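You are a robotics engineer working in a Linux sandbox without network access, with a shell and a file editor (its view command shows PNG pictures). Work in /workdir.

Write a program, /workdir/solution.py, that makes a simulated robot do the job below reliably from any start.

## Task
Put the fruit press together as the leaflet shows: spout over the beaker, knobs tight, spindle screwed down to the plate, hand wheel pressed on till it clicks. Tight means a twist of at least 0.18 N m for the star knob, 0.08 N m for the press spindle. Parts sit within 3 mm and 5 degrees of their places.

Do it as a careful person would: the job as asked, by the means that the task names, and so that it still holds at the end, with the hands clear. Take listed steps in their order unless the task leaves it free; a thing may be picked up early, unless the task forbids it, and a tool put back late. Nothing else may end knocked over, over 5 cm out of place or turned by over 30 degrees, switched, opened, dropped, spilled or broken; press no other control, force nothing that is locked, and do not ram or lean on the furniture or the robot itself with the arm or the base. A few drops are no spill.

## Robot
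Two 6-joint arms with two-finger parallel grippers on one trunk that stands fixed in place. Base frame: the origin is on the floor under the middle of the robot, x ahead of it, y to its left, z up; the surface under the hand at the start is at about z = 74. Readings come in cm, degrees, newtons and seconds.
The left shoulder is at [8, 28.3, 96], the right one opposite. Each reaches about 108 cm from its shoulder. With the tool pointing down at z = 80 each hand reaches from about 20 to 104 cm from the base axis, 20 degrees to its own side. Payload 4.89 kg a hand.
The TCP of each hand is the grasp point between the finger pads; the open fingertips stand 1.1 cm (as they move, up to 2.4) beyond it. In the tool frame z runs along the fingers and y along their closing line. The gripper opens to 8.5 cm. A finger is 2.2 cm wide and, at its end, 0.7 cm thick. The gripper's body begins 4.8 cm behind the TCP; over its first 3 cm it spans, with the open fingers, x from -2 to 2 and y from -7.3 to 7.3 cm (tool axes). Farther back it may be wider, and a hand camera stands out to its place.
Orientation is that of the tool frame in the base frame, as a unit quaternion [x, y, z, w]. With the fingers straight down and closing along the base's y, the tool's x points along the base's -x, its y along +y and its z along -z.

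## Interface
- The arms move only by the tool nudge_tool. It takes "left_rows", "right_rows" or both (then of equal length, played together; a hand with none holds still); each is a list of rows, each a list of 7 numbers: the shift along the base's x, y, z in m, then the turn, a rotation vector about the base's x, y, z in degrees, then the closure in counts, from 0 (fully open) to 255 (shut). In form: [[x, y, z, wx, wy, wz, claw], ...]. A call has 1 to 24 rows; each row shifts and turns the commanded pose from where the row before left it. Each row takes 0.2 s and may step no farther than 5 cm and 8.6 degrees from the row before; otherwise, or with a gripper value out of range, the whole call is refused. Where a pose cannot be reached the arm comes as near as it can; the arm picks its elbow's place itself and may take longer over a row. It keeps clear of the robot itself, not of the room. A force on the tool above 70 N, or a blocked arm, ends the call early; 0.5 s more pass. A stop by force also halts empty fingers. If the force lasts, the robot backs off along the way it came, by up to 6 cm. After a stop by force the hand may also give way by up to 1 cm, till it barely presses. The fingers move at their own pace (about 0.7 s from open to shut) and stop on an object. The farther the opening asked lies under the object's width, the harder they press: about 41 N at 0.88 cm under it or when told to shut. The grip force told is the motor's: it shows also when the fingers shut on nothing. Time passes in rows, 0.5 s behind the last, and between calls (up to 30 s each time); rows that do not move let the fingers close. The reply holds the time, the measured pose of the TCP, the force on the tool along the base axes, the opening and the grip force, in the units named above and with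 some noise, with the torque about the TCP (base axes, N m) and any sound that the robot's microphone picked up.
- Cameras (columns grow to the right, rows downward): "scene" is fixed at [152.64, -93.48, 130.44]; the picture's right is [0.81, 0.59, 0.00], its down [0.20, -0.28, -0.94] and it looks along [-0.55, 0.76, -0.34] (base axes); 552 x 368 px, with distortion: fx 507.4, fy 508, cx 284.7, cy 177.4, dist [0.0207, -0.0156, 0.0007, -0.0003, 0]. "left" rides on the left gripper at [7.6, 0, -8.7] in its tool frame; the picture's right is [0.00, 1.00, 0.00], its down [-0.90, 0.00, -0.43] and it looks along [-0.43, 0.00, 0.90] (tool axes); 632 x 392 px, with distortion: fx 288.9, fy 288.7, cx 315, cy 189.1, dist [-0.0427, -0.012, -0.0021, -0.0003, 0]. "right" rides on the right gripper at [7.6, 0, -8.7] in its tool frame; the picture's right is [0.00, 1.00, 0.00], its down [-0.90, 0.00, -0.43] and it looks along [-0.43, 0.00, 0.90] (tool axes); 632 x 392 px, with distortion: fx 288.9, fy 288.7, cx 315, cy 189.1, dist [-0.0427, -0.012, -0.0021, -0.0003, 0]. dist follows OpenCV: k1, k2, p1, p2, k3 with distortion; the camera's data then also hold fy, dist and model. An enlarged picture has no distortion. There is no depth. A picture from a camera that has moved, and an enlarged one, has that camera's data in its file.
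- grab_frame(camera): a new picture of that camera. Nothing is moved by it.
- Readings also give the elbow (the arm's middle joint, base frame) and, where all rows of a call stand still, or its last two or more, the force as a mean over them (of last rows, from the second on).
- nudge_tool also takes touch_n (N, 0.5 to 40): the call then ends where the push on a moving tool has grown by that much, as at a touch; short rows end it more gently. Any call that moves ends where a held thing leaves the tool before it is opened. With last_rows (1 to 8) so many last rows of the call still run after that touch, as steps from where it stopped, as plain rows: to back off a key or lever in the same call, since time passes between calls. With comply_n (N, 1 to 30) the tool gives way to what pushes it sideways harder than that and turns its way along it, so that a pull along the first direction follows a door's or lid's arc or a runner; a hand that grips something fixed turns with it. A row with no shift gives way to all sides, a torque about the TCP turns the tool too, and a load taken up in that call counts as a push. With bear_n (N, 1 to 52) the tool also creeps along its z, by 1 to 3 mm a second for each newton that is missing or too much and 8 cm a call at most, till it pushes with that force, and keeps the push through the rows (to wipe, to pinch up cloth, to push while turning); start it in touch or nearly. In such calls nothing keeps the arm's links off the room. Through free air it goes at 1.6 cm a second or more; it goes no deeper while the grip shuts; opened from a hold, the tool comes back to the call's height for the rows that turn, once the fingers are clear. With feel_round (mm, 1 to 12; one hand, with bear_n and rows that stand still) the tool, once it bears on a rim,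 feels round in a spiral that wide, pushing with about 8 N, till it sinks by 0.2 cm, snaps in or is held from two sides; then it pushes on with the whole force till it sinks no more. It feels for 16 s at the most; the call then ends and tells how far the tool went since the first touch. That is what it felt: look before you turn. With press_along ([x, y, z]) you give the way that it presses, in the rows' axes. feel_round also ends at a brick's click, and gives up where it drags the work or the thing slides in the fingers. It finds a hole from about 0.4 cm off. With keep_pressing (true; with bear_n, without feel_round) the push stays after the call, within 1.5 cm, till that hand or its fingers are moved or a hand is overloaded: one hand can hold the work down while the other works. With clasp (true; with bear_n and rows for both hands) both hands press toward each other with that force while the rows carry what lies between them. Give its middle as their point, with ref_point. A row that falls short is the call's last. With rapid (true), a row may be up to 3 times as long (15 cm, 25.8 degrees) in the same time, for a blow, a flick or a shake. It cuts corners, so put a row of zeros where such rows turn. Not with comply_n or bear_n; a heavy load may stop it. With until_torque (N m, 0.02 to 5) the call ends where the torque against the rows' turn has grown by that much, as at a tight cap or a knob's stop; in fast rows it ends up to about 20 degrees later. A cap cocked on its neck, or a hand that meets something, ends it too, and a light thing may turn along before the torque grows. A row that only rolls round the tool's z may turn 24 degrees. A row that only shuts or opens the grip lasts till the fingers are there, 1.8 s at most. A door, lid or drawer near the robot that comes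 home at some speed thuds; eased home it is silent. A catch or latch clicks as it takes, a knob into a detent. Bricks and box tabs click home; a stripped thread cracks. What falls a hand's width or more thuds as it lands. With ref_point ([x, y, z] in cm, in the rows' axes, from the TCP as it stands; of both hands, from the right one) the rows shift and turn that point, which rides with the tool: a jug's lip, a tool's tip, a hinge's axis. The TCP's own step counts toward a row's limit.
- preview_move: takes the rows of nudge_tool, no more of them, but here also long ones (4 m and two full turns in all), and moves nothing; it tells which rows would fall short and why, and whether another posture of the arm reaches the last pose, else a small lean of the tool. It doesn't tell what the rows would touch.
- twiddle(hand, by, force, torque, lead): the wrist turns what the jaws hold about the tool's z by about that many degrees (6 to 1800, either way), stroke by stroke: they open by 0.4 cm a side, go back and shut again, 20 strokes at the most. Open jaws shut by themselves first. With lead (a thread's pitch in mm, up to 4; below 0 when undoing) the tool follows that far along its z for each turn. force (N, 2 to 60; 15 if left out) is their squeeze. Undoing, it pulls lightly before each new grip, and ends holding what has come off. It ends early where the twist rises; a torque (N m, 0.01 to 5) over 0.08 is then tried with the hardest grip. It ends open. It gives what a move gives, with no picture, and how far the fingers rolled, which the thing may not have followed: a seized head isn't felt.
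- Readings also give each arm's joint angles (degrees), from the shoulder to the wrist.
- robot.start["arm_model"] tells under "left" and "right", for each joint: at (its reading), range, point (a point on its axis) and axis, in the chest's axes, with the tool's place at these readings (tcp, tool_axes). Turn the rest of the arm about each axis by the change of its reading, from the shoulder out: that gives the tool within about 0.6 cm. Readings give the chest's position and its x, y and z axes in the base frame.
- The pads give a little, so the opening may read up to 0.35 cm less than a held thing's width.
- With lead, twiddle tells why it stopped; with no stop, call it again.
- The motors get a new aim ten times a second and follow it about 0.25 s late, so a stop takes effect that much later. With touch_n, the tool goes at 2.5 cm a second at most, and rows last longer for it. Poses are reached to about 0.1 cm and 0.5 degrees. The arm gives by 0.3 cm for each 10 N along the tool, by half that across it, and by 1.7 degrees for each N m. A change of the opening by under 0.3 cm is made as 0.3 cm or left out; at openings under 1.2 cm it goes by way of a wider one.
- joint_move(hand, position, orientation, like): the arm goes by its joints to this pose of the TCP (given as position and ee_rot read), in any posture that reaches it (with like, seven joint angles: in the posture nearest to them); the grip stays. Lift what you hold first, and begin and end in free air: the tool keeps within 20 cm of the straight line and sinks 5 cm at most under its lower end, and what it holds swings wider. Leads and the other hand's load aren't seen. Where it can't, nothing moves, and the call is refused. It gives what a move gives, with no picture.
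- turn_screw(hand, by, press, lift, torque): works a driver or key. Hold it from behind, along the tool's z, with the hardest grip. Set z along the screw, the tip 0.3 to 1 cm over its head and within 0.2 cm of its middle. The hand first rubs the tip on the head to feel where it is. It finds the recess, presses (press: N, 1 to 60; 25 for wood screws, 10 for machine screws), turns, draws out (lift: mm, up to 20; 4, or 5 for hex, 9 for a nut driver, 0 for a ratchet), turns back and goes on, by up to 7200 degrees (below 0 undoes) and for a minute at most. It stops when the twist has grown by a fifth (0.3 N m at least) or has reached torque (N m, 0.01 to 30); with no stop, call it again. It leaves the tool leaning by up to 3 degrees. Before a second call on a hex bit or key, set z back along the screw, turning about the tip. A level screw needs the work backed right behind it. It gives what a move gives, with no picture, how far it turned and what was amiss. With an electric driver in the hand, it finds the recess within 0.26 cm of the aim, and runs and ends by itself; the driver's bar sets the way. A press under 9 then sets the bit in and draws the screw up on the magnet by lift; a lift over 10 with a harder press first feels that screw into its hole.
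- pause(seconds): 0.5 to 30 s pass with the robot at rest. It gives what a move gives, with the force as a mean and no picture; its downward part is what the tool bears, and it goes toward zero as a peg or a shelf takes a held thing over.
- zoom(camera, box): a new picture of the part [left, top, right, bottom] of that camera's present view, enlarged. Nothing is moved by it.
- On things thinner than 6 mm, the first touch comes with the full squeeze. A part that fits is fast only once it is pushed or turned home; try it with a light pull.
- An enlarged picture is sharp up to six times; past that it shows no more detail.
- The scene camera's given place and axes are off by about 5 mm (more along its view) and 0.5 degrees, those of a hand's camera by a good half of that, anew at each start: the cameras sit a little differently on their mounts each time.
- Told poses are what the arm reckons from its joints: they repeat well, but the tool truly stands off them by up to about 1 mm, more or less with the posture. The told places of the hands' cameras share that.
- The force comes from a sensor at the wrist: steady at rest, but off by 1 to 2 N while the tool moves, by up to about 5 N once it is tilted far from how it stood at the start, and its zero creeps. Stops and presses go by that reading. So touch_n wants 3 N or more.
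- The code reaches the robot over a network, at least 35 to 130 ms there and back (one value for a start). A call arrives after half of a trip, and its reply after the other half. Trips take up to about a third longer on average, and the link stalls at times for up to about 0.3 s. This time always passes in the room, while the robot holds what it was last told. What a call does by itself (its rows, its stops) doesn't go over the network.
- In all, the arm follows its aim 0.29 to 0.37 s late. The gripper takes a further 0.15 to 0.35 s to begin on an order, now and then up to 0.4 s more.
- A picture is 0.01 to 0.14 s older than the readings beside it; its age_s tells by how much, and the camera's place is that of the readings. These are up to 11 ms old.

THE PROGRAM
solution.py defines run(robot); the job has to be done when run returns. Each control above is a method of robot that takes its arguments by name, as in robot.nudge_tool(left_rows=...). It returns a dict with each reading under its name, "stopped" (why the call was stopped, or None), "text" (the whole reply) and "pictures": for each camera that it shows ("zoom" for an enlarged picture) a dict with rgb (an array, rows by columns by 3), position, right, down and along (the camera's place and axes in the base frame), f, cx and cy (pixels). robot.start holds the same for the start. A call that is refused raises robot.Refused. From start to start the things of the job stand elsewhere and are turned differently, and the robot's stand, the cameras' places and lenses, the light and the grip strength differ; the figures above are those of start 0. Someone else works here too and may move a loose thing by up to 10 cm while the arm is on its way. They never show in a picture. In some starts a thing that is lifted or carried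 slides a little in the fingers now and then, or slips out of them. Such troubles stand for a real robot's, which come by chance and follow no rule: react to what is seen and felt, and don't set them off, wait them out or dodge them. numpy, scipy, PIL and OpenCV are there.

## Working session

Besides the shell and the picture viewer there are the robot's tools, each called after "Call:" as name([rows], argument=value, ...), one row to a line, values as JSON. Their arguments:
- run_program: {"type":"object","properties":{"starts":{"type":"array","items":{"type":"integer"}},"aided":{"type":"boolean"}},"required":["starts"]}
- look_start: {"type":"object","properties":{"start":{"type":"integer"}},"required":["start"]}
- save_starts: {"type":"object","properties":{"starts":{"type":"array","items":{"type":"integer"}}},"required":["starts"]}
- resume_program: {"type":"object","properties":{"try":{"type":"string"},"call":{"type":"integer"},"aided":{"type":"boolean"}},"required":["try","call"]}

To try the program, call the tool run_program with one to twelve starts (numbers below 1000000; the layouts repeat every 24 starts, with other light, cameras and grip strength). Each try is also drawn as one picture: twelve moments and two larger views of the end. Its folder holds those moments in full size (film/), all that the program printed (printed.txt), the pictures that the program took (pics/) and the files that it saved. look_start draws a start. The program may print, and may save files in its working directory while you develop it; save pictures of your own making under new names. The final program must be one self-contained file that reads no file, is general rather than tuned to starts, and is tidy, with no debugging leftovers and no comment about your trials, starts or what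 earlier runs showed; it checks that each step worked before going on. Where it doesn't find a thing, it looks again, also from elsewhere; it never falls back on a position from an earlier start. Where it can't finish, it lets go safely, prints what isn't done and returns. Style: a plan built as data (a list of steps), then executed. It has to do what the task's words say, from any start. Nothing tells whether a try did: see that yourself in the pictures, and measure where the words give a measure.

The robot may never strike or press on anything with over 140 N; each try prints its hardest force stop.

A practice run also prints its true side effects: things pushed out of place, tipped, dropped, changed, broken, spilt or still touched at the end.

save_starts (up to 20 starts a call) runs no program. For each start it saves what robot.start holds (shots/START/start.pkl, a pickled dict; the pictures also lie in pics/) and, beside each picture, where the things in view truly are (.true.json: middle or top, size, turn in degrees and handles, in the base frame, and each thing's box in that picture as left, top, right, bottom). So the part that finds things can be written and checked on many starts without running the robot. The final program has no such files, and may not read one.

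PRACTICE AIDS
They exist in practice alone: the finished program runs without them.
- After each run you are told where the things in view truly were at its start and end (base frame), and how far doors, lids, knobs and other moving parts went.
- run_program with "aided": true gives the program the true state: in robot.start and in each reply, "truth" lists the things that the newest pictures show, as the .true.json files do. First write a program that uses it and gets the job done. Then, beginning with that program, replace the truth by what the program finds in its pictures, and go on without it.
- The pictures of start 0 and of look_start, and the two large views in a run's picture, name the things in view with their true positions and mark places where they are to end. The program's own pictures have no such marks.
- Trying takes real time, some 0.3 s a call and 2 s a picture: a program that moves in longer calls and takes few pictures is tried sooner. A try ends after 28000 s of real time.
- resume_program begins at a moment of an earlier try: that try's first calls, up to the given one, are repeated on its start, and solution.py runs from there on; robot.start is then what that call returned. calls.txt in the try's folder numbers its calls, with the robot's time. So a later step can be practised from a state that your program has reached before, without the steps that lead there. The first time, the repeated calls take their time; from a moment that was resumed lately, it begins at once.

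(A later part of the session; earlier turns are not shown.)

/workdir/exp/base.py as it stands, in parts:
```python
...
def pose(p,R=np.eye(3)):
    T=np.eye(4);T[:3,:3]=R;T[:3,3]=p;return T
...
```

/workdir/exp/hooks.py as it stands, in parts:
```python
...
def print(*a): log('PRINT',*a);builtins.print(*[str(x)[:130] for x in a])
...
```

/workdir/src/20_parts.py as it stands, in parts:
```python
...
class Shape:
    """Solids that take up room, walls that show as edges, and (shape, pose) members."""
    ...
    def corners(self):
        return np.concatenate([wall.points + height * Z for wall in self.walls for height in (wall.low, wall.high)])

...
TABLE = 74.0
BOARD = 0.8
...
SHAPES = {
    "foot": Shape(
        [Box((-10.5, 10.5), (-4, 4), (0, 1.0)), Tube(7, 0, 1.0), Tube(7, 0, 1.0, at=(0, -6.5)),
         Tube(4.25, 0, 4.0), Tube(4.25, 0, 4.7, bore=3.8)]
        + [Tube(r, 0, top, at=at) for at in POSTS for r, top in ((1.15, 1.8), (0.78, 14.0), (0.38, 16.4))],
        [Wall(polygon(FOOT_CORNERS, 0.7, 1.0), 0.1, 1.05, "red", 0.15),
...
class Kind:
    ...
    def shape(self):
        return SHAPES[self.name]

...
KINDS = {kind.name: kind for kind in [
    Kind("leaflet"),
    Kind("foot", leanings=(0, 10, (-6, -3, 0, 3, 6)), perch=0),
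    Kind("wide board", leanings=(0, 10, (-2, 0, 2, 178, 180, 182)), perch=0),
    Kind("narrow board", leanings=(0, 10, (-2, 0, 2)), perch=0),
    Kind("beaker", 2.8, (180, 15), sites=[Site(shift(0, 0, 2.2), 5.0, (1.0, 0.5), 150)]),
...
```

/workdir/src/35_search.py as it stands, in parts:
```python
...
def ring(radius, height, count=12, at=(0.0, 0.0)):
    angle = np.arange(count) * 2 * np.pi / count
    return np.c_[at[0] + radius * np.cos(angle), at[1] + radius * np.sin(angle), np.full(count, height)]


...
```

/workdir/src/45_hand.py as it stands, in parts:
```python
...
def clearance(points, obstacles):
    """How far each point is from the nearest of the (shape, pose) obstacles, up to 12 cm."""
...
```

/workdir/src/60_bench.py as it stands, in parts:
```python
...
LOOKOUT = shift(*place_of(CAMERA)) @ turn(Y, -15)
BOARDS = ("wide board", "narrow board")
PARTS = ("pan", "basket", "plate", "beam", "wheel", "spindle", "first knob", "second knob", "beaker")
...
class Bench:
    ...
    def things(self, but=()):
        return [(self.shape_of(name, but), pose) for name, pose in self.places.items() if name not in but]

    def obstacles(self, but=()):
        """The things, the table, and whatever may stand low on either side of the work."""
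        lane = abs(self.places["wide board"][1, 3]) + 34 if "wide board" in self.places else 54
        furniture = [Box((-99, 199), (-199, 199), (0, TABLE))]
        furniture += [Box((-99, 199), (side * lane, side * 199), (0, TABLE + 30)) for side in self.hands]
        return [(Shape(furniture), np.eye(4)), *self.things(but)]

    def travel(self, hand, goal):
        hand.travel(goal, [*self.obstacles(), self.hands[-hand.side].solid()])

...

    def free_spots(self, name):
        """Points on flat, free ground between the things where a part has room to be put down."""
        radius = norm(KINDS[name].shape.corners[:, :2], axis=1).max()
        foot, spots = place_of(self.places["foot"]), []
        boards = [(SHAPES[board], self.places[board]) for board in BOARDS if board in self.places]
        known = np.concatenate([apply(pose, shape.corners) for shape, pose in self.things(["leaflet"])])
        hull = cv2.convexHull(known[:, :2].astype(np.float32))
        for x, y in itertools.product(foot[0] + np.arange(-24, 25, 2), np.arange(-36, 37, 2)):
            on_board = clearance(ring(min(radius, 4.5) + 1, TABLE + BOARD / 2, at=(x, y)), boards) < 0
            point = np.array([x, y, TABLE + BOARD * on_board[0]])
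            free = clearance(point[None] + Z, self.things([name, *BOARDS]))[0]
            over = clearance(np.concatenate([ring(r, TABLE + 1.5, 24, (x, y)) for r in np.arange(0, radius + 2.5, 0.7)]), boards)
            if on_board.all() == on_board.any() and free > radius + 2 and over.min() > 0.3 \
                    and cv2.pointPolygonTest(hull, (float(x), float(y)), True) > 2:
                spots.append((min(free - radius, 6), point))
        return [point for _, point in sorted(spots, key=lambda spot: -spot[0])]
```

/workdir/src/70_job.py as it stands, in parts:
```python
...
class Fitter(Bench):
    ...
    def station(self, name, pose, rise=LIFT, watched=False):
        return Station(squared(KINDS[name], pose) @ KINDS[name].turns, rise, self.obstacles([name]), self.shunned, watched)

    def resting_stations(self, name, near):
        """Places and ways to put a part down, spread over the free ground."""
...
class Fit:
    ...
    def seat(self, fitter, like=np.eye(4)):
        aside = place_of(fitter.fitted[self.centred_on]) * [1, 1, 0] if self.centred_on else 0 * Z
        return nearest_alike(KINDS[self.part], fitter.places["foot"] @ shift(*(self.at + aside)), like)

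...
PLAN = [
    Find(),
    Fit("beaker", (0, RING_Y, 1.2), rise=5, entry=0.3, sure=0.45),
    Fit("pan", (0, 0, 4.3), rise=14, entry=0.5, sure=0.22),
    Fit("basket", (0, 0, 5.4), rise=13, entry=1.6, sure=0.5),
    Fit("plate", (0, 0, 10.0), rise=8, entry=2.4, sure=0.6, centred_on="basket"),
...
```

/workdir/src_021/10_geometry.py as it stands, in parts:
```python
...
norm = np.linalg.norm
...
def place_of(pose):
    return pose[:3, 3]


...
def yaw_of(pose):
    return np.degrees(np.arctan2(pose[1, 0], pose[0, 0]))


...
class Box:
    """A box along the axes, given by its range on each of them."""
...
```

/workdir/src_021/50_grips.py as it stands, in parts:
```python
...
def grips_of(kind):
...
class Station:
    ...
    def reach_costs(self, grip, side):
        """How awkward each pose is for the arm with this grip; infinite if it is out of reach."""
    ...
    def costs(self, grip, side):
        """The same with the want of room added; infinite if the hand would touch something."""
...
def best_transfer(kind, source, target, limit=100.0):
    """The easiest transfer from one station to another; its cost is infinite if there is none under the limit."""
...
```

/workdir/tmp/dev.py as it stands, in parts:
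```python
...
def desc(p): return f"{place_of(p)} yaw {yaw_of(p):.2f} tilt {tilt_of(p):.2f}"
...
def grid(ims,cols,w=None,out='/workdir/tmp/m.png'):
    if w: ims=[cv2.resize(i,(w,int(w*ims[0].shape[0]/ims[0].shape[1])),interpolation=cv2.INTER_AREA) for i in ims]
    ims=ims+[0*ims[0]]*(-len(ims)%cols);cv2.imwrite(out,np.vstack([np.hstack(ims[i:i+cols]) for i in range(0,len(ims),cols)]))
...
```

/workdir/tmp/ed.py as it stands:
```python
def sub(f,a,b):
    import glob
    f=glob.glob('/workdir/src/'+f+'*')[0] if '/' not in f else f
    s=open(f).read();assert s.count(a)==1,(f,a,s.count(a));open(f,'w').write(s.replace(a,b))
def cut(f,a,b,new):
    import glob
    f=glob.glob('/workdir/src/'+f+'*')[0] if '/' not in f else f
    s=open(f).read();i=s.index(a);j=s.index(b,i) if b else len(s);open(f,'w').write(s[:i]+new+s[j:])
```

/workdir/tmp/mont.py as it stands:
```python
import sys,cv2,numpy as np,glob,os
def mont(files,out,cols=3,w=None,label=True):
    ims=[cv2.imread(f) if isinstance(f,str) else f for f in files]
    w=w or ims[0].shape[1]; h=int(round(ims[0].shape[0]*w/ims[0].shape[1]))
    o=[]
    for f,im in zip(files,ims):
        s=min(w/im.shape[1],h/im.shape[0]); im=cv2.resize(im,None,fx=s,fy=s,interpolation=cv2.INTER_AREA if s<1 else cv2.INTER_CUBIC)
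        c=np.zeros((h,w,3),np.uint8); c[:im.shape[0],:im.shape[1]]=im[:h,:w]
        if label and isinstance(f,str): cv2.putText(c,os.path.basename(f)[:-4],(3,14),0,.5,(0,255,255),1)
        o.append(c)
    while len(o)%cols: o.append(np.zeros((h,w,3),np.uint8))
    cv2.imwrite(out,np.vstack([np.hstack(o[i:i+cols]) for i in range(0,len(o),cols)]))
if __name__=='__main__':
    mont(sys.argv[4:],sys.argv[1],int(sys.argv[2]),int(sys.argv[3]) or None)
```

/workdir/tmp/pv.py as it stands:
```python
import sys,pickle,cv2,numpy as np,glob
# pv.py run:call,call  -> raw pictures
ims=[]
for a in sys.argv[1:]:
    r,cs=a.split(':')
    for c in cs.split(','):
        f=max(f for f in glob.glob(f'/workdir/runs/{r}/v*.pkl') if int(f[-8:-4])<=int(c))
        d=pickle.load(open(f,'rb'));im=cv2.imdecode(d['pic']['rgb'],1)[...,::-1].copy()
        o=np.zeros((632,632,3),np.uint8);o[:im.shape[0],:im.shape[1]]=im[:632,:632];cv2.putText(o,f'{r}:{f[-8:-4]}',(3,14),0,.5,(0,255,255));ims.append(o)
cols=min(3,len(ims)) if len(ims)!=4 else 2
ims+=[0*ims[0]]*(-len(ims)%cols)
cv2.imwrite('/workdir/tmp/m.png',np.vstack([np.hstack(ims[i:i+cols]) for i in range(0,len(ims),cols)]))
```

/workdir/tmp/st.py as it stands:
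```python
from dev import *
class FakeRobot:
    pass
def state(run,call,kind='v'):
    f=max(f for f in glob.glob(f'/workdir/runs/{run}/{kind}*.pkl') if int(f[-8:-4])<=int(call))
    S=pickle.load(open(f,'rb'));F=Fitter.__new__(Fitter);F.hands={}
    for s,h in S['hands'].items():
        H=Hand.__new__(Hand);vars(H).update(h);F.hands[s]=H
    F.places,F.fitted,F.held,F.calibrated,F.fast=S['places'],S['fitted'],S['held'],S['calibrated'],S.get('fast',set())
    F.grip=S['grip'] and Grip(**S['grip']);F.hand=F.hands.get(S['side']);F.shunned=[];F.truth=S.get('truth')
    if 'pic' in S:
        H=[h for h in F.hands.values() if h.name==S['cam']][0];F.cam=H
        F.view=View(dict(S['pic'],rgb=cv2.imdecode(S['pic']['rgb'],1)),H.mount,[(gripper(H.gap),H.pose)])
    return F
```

View /workdir/tmp/m.png

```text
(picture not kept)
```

```bash
cd /workdir/tmp; cat > rl.py <<'E'
from st import *
for run,call,idx in (('021_start4',248,6),('021_start10',148,2)):
    F=state(run,call,'state');step=PLAN[idx];name=step.part;kind=KINDS[name]
    print(run,name,desc(F.places[name]),'foot',desc(F.places['foot']),'leaf',desc(F.places['leaflet']))
    target=F.station(name,step.seat(F),step.rise,True);source=F.station(name,F.places[name])
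    print(' direct',best_transfer(kind,source,target).cost,'src-src',best_transfer(kind,source,source).cost,'tgt-tgt',best_transfer(kind,target,target).cost)
    print(' spots',len(F.free_spots(name)))
    for st in F.resting_stations(name,(place_of(source.poses[0])+place_of(target.poses[0]))/2):
        print('  ',place_of(st.poses[0]),yaw_of(st.poses[0]).round(),best_transfer(kind,source,st).cost,best_transfer(kind,st,target).cost)
E
time python rl.py; python pv.py 021_start4:114,120; ls ../runs/021_start10/film | head -20
```

```text
021_start4 first knob [90.163 29.375 75.639] yaw 81.99 tilt 88.14 foot [69.754  1.145 74.   ] yaw 90.26 tilt 0.00 leaf [43.2  2.  74. ] yaw 96.00 tilt 0.00
 direct inf src-src 1.148456528649333 tgt-tgt 0.11383239132816962
 spots 102
   [85.754 20.    74.8  ] 0.0 inf 0.3239856364703067
   [85.754 12.    74.   ] 0.0 inf 0.49254877393719654
   [67.754 20.    74.8  ] 0.0 inf 0.13344492875293437
   [77.754 34.    74.8  ] 0.0 inf 0.15789729752593534
   [85.754 34.    74.8  ] 0.0 inf 0.25778224906888064
   [59.754 12.    74.   ] 0.0 inf 0.1529346843105827
021_start10 pan [ 79.746 -33.919  74.591] yaw 142.55 tilt 9.45 foot [85.011 -4.627 74.   ] yaw 86.94 tilt 0.00 leaf [58.   0.8 74. ] yaw 84.00 tilt 0.00
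 direct inf src-src 2.2269131666693385 tgt-tgt 2.5719775904504014
 spots 1
   [107.011   6.     74.   ] 0.0 inf inf
   [107.011   6.     74.   ] 60.0 inf inf
   [107.011   6.     74.   ] 120.0 inf inf
   [107.011   6.     74.   ] 180.0 inf inf
   [107.011   6.     74.   ] -120.0 inf inf
   [107.011   6.     74.   ] -60.0 inf inf
00_0s.png
01_25s.png
02_70s.png
03_99s.png
04_131s.png
05_166s.png
06_214s.png
07_261s.png
08_328s.png
09_418s.png
10_511s.png
11_619s.png
real	0m6.031s
user	0m6.130s
sys	0m0.048s
```

```bash
cd /workdir/tmp; python - <<'E'
import cv2,numpy as np,glob
a=[cv2.imread(f) for f in ['../runs/021_start10/film/07_261s.png',sorted(glob.glob('../runs/021_start4/film/*'))[6]]]
print([x.shape for x in a])
b=[cv2.imread(f) for f in sorted(glob.glob('../runs/021_start4/o*settle_knob*'))[:2]]
top=np.hstack([cv2.resize(x,(784,int(784*x.shape[0]/x.shape[1]))) for x in a]);bot=np.hstack([cv2.resize(x,(784,392)) for x in b])
cv2.imwrite('m.png',np.vstack([top,bot]))
E
grep settle ../runs/021_start4/log.txt | head -20 | cut -c1-160;  grep "settle knob" ../runs/021_start20/log.txt | head -4 | cut -c1-160
```

```text
[(400, 640, 3), (400, 640, 3)]
[26 31s]   settle foot sc 0.44 [69.71  0.98 73.84] y88.6 t0.7 ERR [ 0.1  -0.13 -0.2 ] truetilt 0 dyaw -1.4
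[26 31s]   settle foot sc 0.27 [75.08  1.28 73.89] y-48.3 t0.2 ERR [-0.36 -1.91 -0.1 ] truetilt 0 dyaw 41.7
[26 31s]   settle foot sc 0.26 [67.16  0.59 74.06] y70.9 t0.0 ERR [-2.72 -1.49  0.06] truetilt 0 dyaw -19.1
[26 31s]   settle wide board sc 0.43 [73.57 25.49 74.27] y90.1 t1.8 ERR [ 0.57 -0.46  0.27] truetilt 0
[26 31s]   settle wide board sc 0.16 [87.55 26.83 74.03] y91.8 t5.0 ERR [14.43  0.91  0.02] truetilt 0
[26 31s]   settle wide board sc 0.24 [64.55 25.48 74.26] y-90.2 t1.8 ERR [-8.46 -0.47  0.26] truetilt 0
[26 31s]   settle narrow board sc 0.39 [ 73.54 -21.06  74.08] y84.3 t4.8 ERR [ 0.15 -0.42  0.08] truetilt 0
[26 31s]   settle narrow board sc 0.50 [ 63.46 -19.3   72.31] y83.8 t0.4 ERR [-9.94  1.31 -1.69] truetilt 0
[26 31s]   settle narrow board sc 0.30 [ 70.53 -20.34  73.02] y81.8 t4.2 ERR [-2.89  0.28 -0.98] truetilt 0
[68 129s]   settle pan sc 0.81 [ 65.61 -19.63  74.78] y84.5 t0.2 ERR [0.1  0.12 0.03] truetilt 0 dyaw 0.5
[74 149s]   settle basket sc 0.72 [ 82.82 -26.99  74.84] y10.3 t0.2 ERR [0.11 0.09 0.04] truetilt 0
[82 161s]   settle plate sc 0.77 [68.46 20.49 74.78] y12.9 t0.5 ERR [-0.05 -0.02 -0.02] truetilt 0
[88 172s]   settle beam sc 0.79 [60.15 26.   75.57] y90.0 t0.0 ERR [-0.05  0.   -0.03] truetilt 0 dyaw -0.0
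[94 181s]   settle wheel sc 0.79 [68.47 31.8  74.79] y8.8 t0.5 ERR [-0.02  0.01 -0.01] truetilt 0
[100 190s]   settle spindle sc 0.67 [79.97 27.61 75.24] y-9.9 t80.2 ERR [-0.03  0.1  -0.07] truetilt 81
[106 200s]   settle knob sc 0.77 [90.16 29.37 75.64] y82.0 t88.1 ERR [-0.09  0.05 -0.03] truetilt 90
[112 211s]   settle knob sc 0.80 [79.74 14.81 74.55] y10.1 t43.9 ERR [-0.05  0.08 -0.09] truetilt 44
[118 220s]   settle beaker sc 0.81 [85.89 35.69 74.8 ] y-0.4 t0.3 ERR [-0.02 -0.    0.  ] truetilt 0
[278 460s]   settle knob sc 0.84 [90.18 29.39 75.61] y83.8 t88.8 ERR [-0.07  0.06 -0.07] truetilt 90
[308 507s]   settle knob sc 0.83 [90.17 29.37 75.65] y83.1 t88.6 ERR [-0.08  0.04 -0.02] truetilt 90
[105 196s]   settle knob sc 0.68 [98.13 38.71 75.81] y-12.0 t97.1 ERR [ 0.02 -0.06 -0.02] truetilt 90
[111 207s]   settle knob sc 0.77 [92.83 20.33 74.82] y1.8 t0.0 ERR [0.03 0.03 0.07] truetilt 0
```

View /workdir/tmp/m.png

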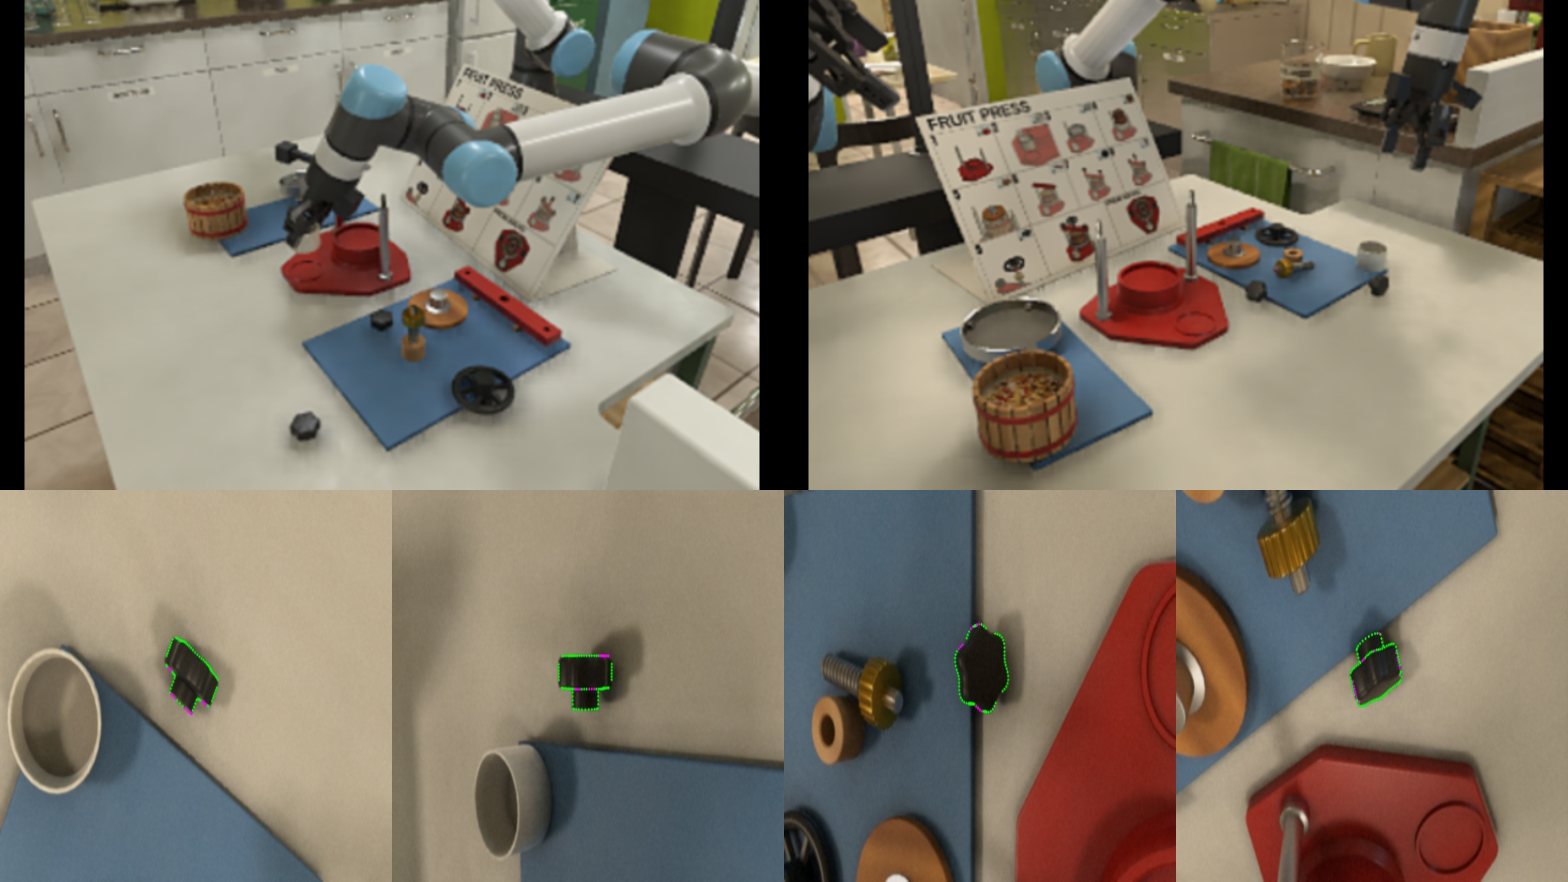

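```bash
cd /workdir/tmp; cat > rl2.py <<'E'
from st import *
for run,call,idx in (('021_start4',248,6),('021_start10',148,2)):
    F=state(run,call,'state');step=PLAN[idx];name=step.part;kind=KINDS[name]
    target=F.station(name,step.seat(F),step.rise,True);source=F.station(name,F.places[name])
    for g in grips_of(kind):
        if g.cost>0: continue
        r=[(source.reach_costs(g,s).min(),source.costs(g,s).min(),target.reach_costs(g,s).min(),target.costs(g,s).min()) for s in (1,-1)]
        if np.isfinite(np.array(r)[:,[1,3]]).any() and (name!='pan' or np.isfinite(np.array(r)[:,[0,2]]).all(1).any()): print(place_of(g.pose).round(1),g.pose[:3,2].round(2),g.pose[:3,0].round(1),np.round(r,1).tolist())
    print({n:desc(p) for n,p in F.places.items()})
E
time python rl2.py
```

```text
[-1.2  0.   0.7] [0.87 0.   0.5 ] [ 0.5  0.  -0.9] [[2.3, 3.2, inf, inf], [inf, inf, inf, inf]]
[-1.4  0.   1.1] [0.97 0.   0.26] [ 0.3  0.  -1. ] [[1.1, 1.1, inf, inf], [inf, inf, inf, inf]]
[-1.4  0.   1.4] [ 1.  0. -0.] [-0.  0. -1.] [[0.6, 0.6, 13.5, inf], [inf, inf, 12.8, inf]]
[-1.4  0.   1.8] [ 0.97  0.   -0.26] [-0.3  0.  -1. ] [[inf, inf, 9.3, 10.8], [inf, inf, 9.1, inf]]
[-1.2  0.   2.2] [ 0.87  0.   -0.5 ] [-0.5  0.  -0.9] [[inf, inf, 6.3, 7.4], [inf, inf, 6.2, 7.7]]
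[-1.   0.   2.5] [ 0.71  0.   -0.71] [-0.7  0.  -0.7] [[inf, inf, 3.9, 4.4], [inf, inf, 3.9, 4.3]]
[-0.7  0.   2.7] [ 0.5   0.   -0.87] [-0.9  0.  -0.5] [[inf, inf, 2.1, 2.1], [inf, inf, 2.1, 2.1]]
[-0.4  0.   2.8] [ 0.26  0.   -0.97] [-1.   0.  -0.3] [[inf, inf, 0.8, 0.8], [inf, inf, 0.9, 0.9]]
[0.  0.  2.9] [ 0.  0. -1.] [-1.  0.  0.] [[inf, inf, 0.1, 0.1], [inf, inf, 0.4, 0.4]]
[0.4 0.  2.8] [-0.26  0.   -0.97] [-1.   0.   0.3] [[inf, inf, 0.9, 0.9], [inf, inf, 1.2, 1.2]]
[0.7 0.  2.7] [-0.5   0.   -0.87] [-0.9  0.   0.5] [[inf, inf, 2.5, 2.5], [inf, inf, 2.4, 2.4]]
[1.  0.  2.5] [-0.71  0.   -0.71] [-0.7  0.   0.7] [[inf, inf, 4.3, 4.5], [inf, inf, 4.3, 4.4]]
[1.2 0.  2.2] [-0.87  0.   -0.5 ] [-0.5  0.   0.9] [[inf, inf, 7.0, 7.3], [inf, inf, 6.9, 7.7]]
[1.4 0.  1.8] [-0.97  0.   -0.26] [-0.3  0.   1. ] [[inf, inf, 10.4, 10.4], [inf, inf, 11.2, 11.6]]
[1.4 0.  1.4] [-1.  0. -0.] [-0.  0.  1.] [[6.6, inf, 14.4, 14.4], [inf, inf, inf, inf]]
{'leaflet': '[43.2  2.  74. ] yaw 96.00 tilt 0.00', 'foot': '[69.754  1.145 74.   ] yaw 90.26 tilt 0.00', 'wide board': '[73.106 26.043 74.003] yaw 90.28 tilt 0.00', 'narrow board': '[ 63.568 -19.277  74.   ] yaw 82.97 tilt 0.00', 'wheel': '[68.475 31.804 74.795] yaw 8.77 tilt 0.48', 'spindle': '[79.97  27.607 75.243] yaw -9.89 tilt 80.16', 'first knob': '[90.163 29.375 75.639] yaw 81.99 tilt 88.14', 'second knob': '[79.743 14.811 74.555] yaw 10.13 tilt 43.86'}
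[0.  6.4 3.6] [ 0.  0. -1.] [-1.  0.  0.] [[inf, inf, 2.2, 2.2], [2.0, inf, 1.7, 1.7]]
[0.  6.4 3.6] [ 0.  0. -1.] [ 1. -0.  0.] [[inf, inf, 2.2, 2.2], [0.6, inf, 1.7, 1.7]]
[-2.   6.1  3.6] [ 0.  0. -1.] [1.  0.3 0. ] [[inf, inf, 2.3, 2.3], [0.6, inf, 1.3, 1.3]]
[2.  6.1 3.6] [ 0.  0. -1.] [-1.   0.3  0. ] [[inf, inf, 1.6, 1.6], [0.9, inf, 1.3, 1.3]]
[2.  6.1 3.6] [ 0.  0. -1.] [ 1.  -0.3  0. ] [[inf, inf, 1.6, 7.4], [0.6, inf, 1.5, 7.3]]
{'leaflet': '[58.   0.8 74. ] yaw 84.00 tilt 0.00', 'foot': '[85.011 -4.627 74.   ] yaw 86.94 tilt 0.00', 'wide board': '[88.274 21.061 73.994] yaw 90.07 tilt 0.00', 'narrow board': '[ 88.101 -25.611  74.   ] yaw 90.04 tilt 0.00', 'pan': '[ 79.746 -33.919  74.591] yaw 142.55 tilt 9.45', 'basket': '[101.658 -29.032  74.777] yaw -0.56 tilt 0.20', 'plate': '[83.637 15.483 74.781] yaw 7.34 tilt 0.00', 'beam': '[75.341 20.992 75.599] yaw 90.12 tilt 0.00', 'wheel': '[89.15  31.879 74.798] yaw -3.23 tilt 0.39', 'spindle': '[92.104 20.953 74.824] yaw -1.11 tilt 0.00', 'first knob': '[92.629 13.757 74.829] yaw -0.20 tilt 0.00', 'second knob': '[110.1    24.389  74.047] yaw 41.28 tilt 0.43'}
real	0m1.589s
user	0m1.520s
sys	0m0.079s
```

```bash
cd /workdir/tmp; python - <<'E'
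from dev import *
ims=[]
for s in range(24):
    im=cv2.imread(glob.glob(f'../shots/{s}/pics/*scene.png')[0]);cv2.putText(im,str(s),(5,25),0,.9,(0,255,255),2);ims.append(im)
grid(ims,4,460)
E
```

```text
(no output)
```

View /workdir/tmp/m.png

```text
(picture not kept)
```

```bash
cd /workdir/tmp; python - <<'E'
from ed import *
cut('60','        lane = abs(','    def travel','''        lanes = {side: 54 for side in self.hands}
        for board in self.places.keys() & BOARDS:
            y = self.places[board][1, 3]
            lanes[np.sign(y)] = abs(y) + BOARDS[board]
        furniture = [Box((-99, 199), (side * lane, side * 199), (0, TABLE + 30)) for side, lane in lanes.items()]
        return [(Shape([Box((-99, 199), (-199, 199), (0, TABLE)), *furniture]), np.eye(4)), *self.things(but)]

    def ground(self, point, radius):
        """The lowest and the highest ground, table or board, within a radius of a point."""
        boards = [(SHAPES[board], self.places[board]) for board in self.places.keys() & BOARDS]
        probes = np.concatenate([ring(r, TABLE + BOARD / 2, 16, point) for r in (radius / 2, radius)])
        on_board = clearance(probes, boards) < 0
        return TABLE + BOARD * on_board.all(), TABLE + BOARD * on_board.any()

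''')
sub('60','''BOARDS = ("wide board", "narrow board")''','''BOARDS = {"wide board": 34, "narrow board": 50}  # How far outward of each the arms have room low down.''')
cut('60','    def free_spots',None,'''    def free_spots(self, name):
        """Points on flat ground round the foot where a part has room to be put down, the roomiest first."""
        radius = norm(KINDS[name].shape.corners[:, :2], axis=1).max()
        foot, spots = place_of(self.places["foot"]), []
        for x, y in itertools.product(foot[0] + np.arange(-24, 25, 2), foot[1] + np.arange(-34, 35, 2)):
            low, high = self.ground((x, y), radius + 2)
            free = clearance(np.array([(x, y, low + 1)]), self.things([name, "narrow board", *["wide board"] * int(low == TABLE)]))[0]
            if low == high and free > radius + 2:
                spots.append((min(free - radius, 6), np.array([x, y, low])))
        return [point for _, point in sorted(spots, key=lambda spot: -spot[0])]
''')
E
sed -n 128,135p ../src/60_bench.py
```

```text
        return views

    def locate(self, name, views):
        """Finds one of the large things in views from afar."""
        kind, screens = KINDS[name], self.things(PARTS)
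        spots = Chart(views, (70, 0), 52, screens).spots(name, 3)
        if kind.shape.walls:
            spots = [Sighting(views, self.shape_of(name), place_of(spot), screens).resting(kind, spot) for spot, _ in spots]
```

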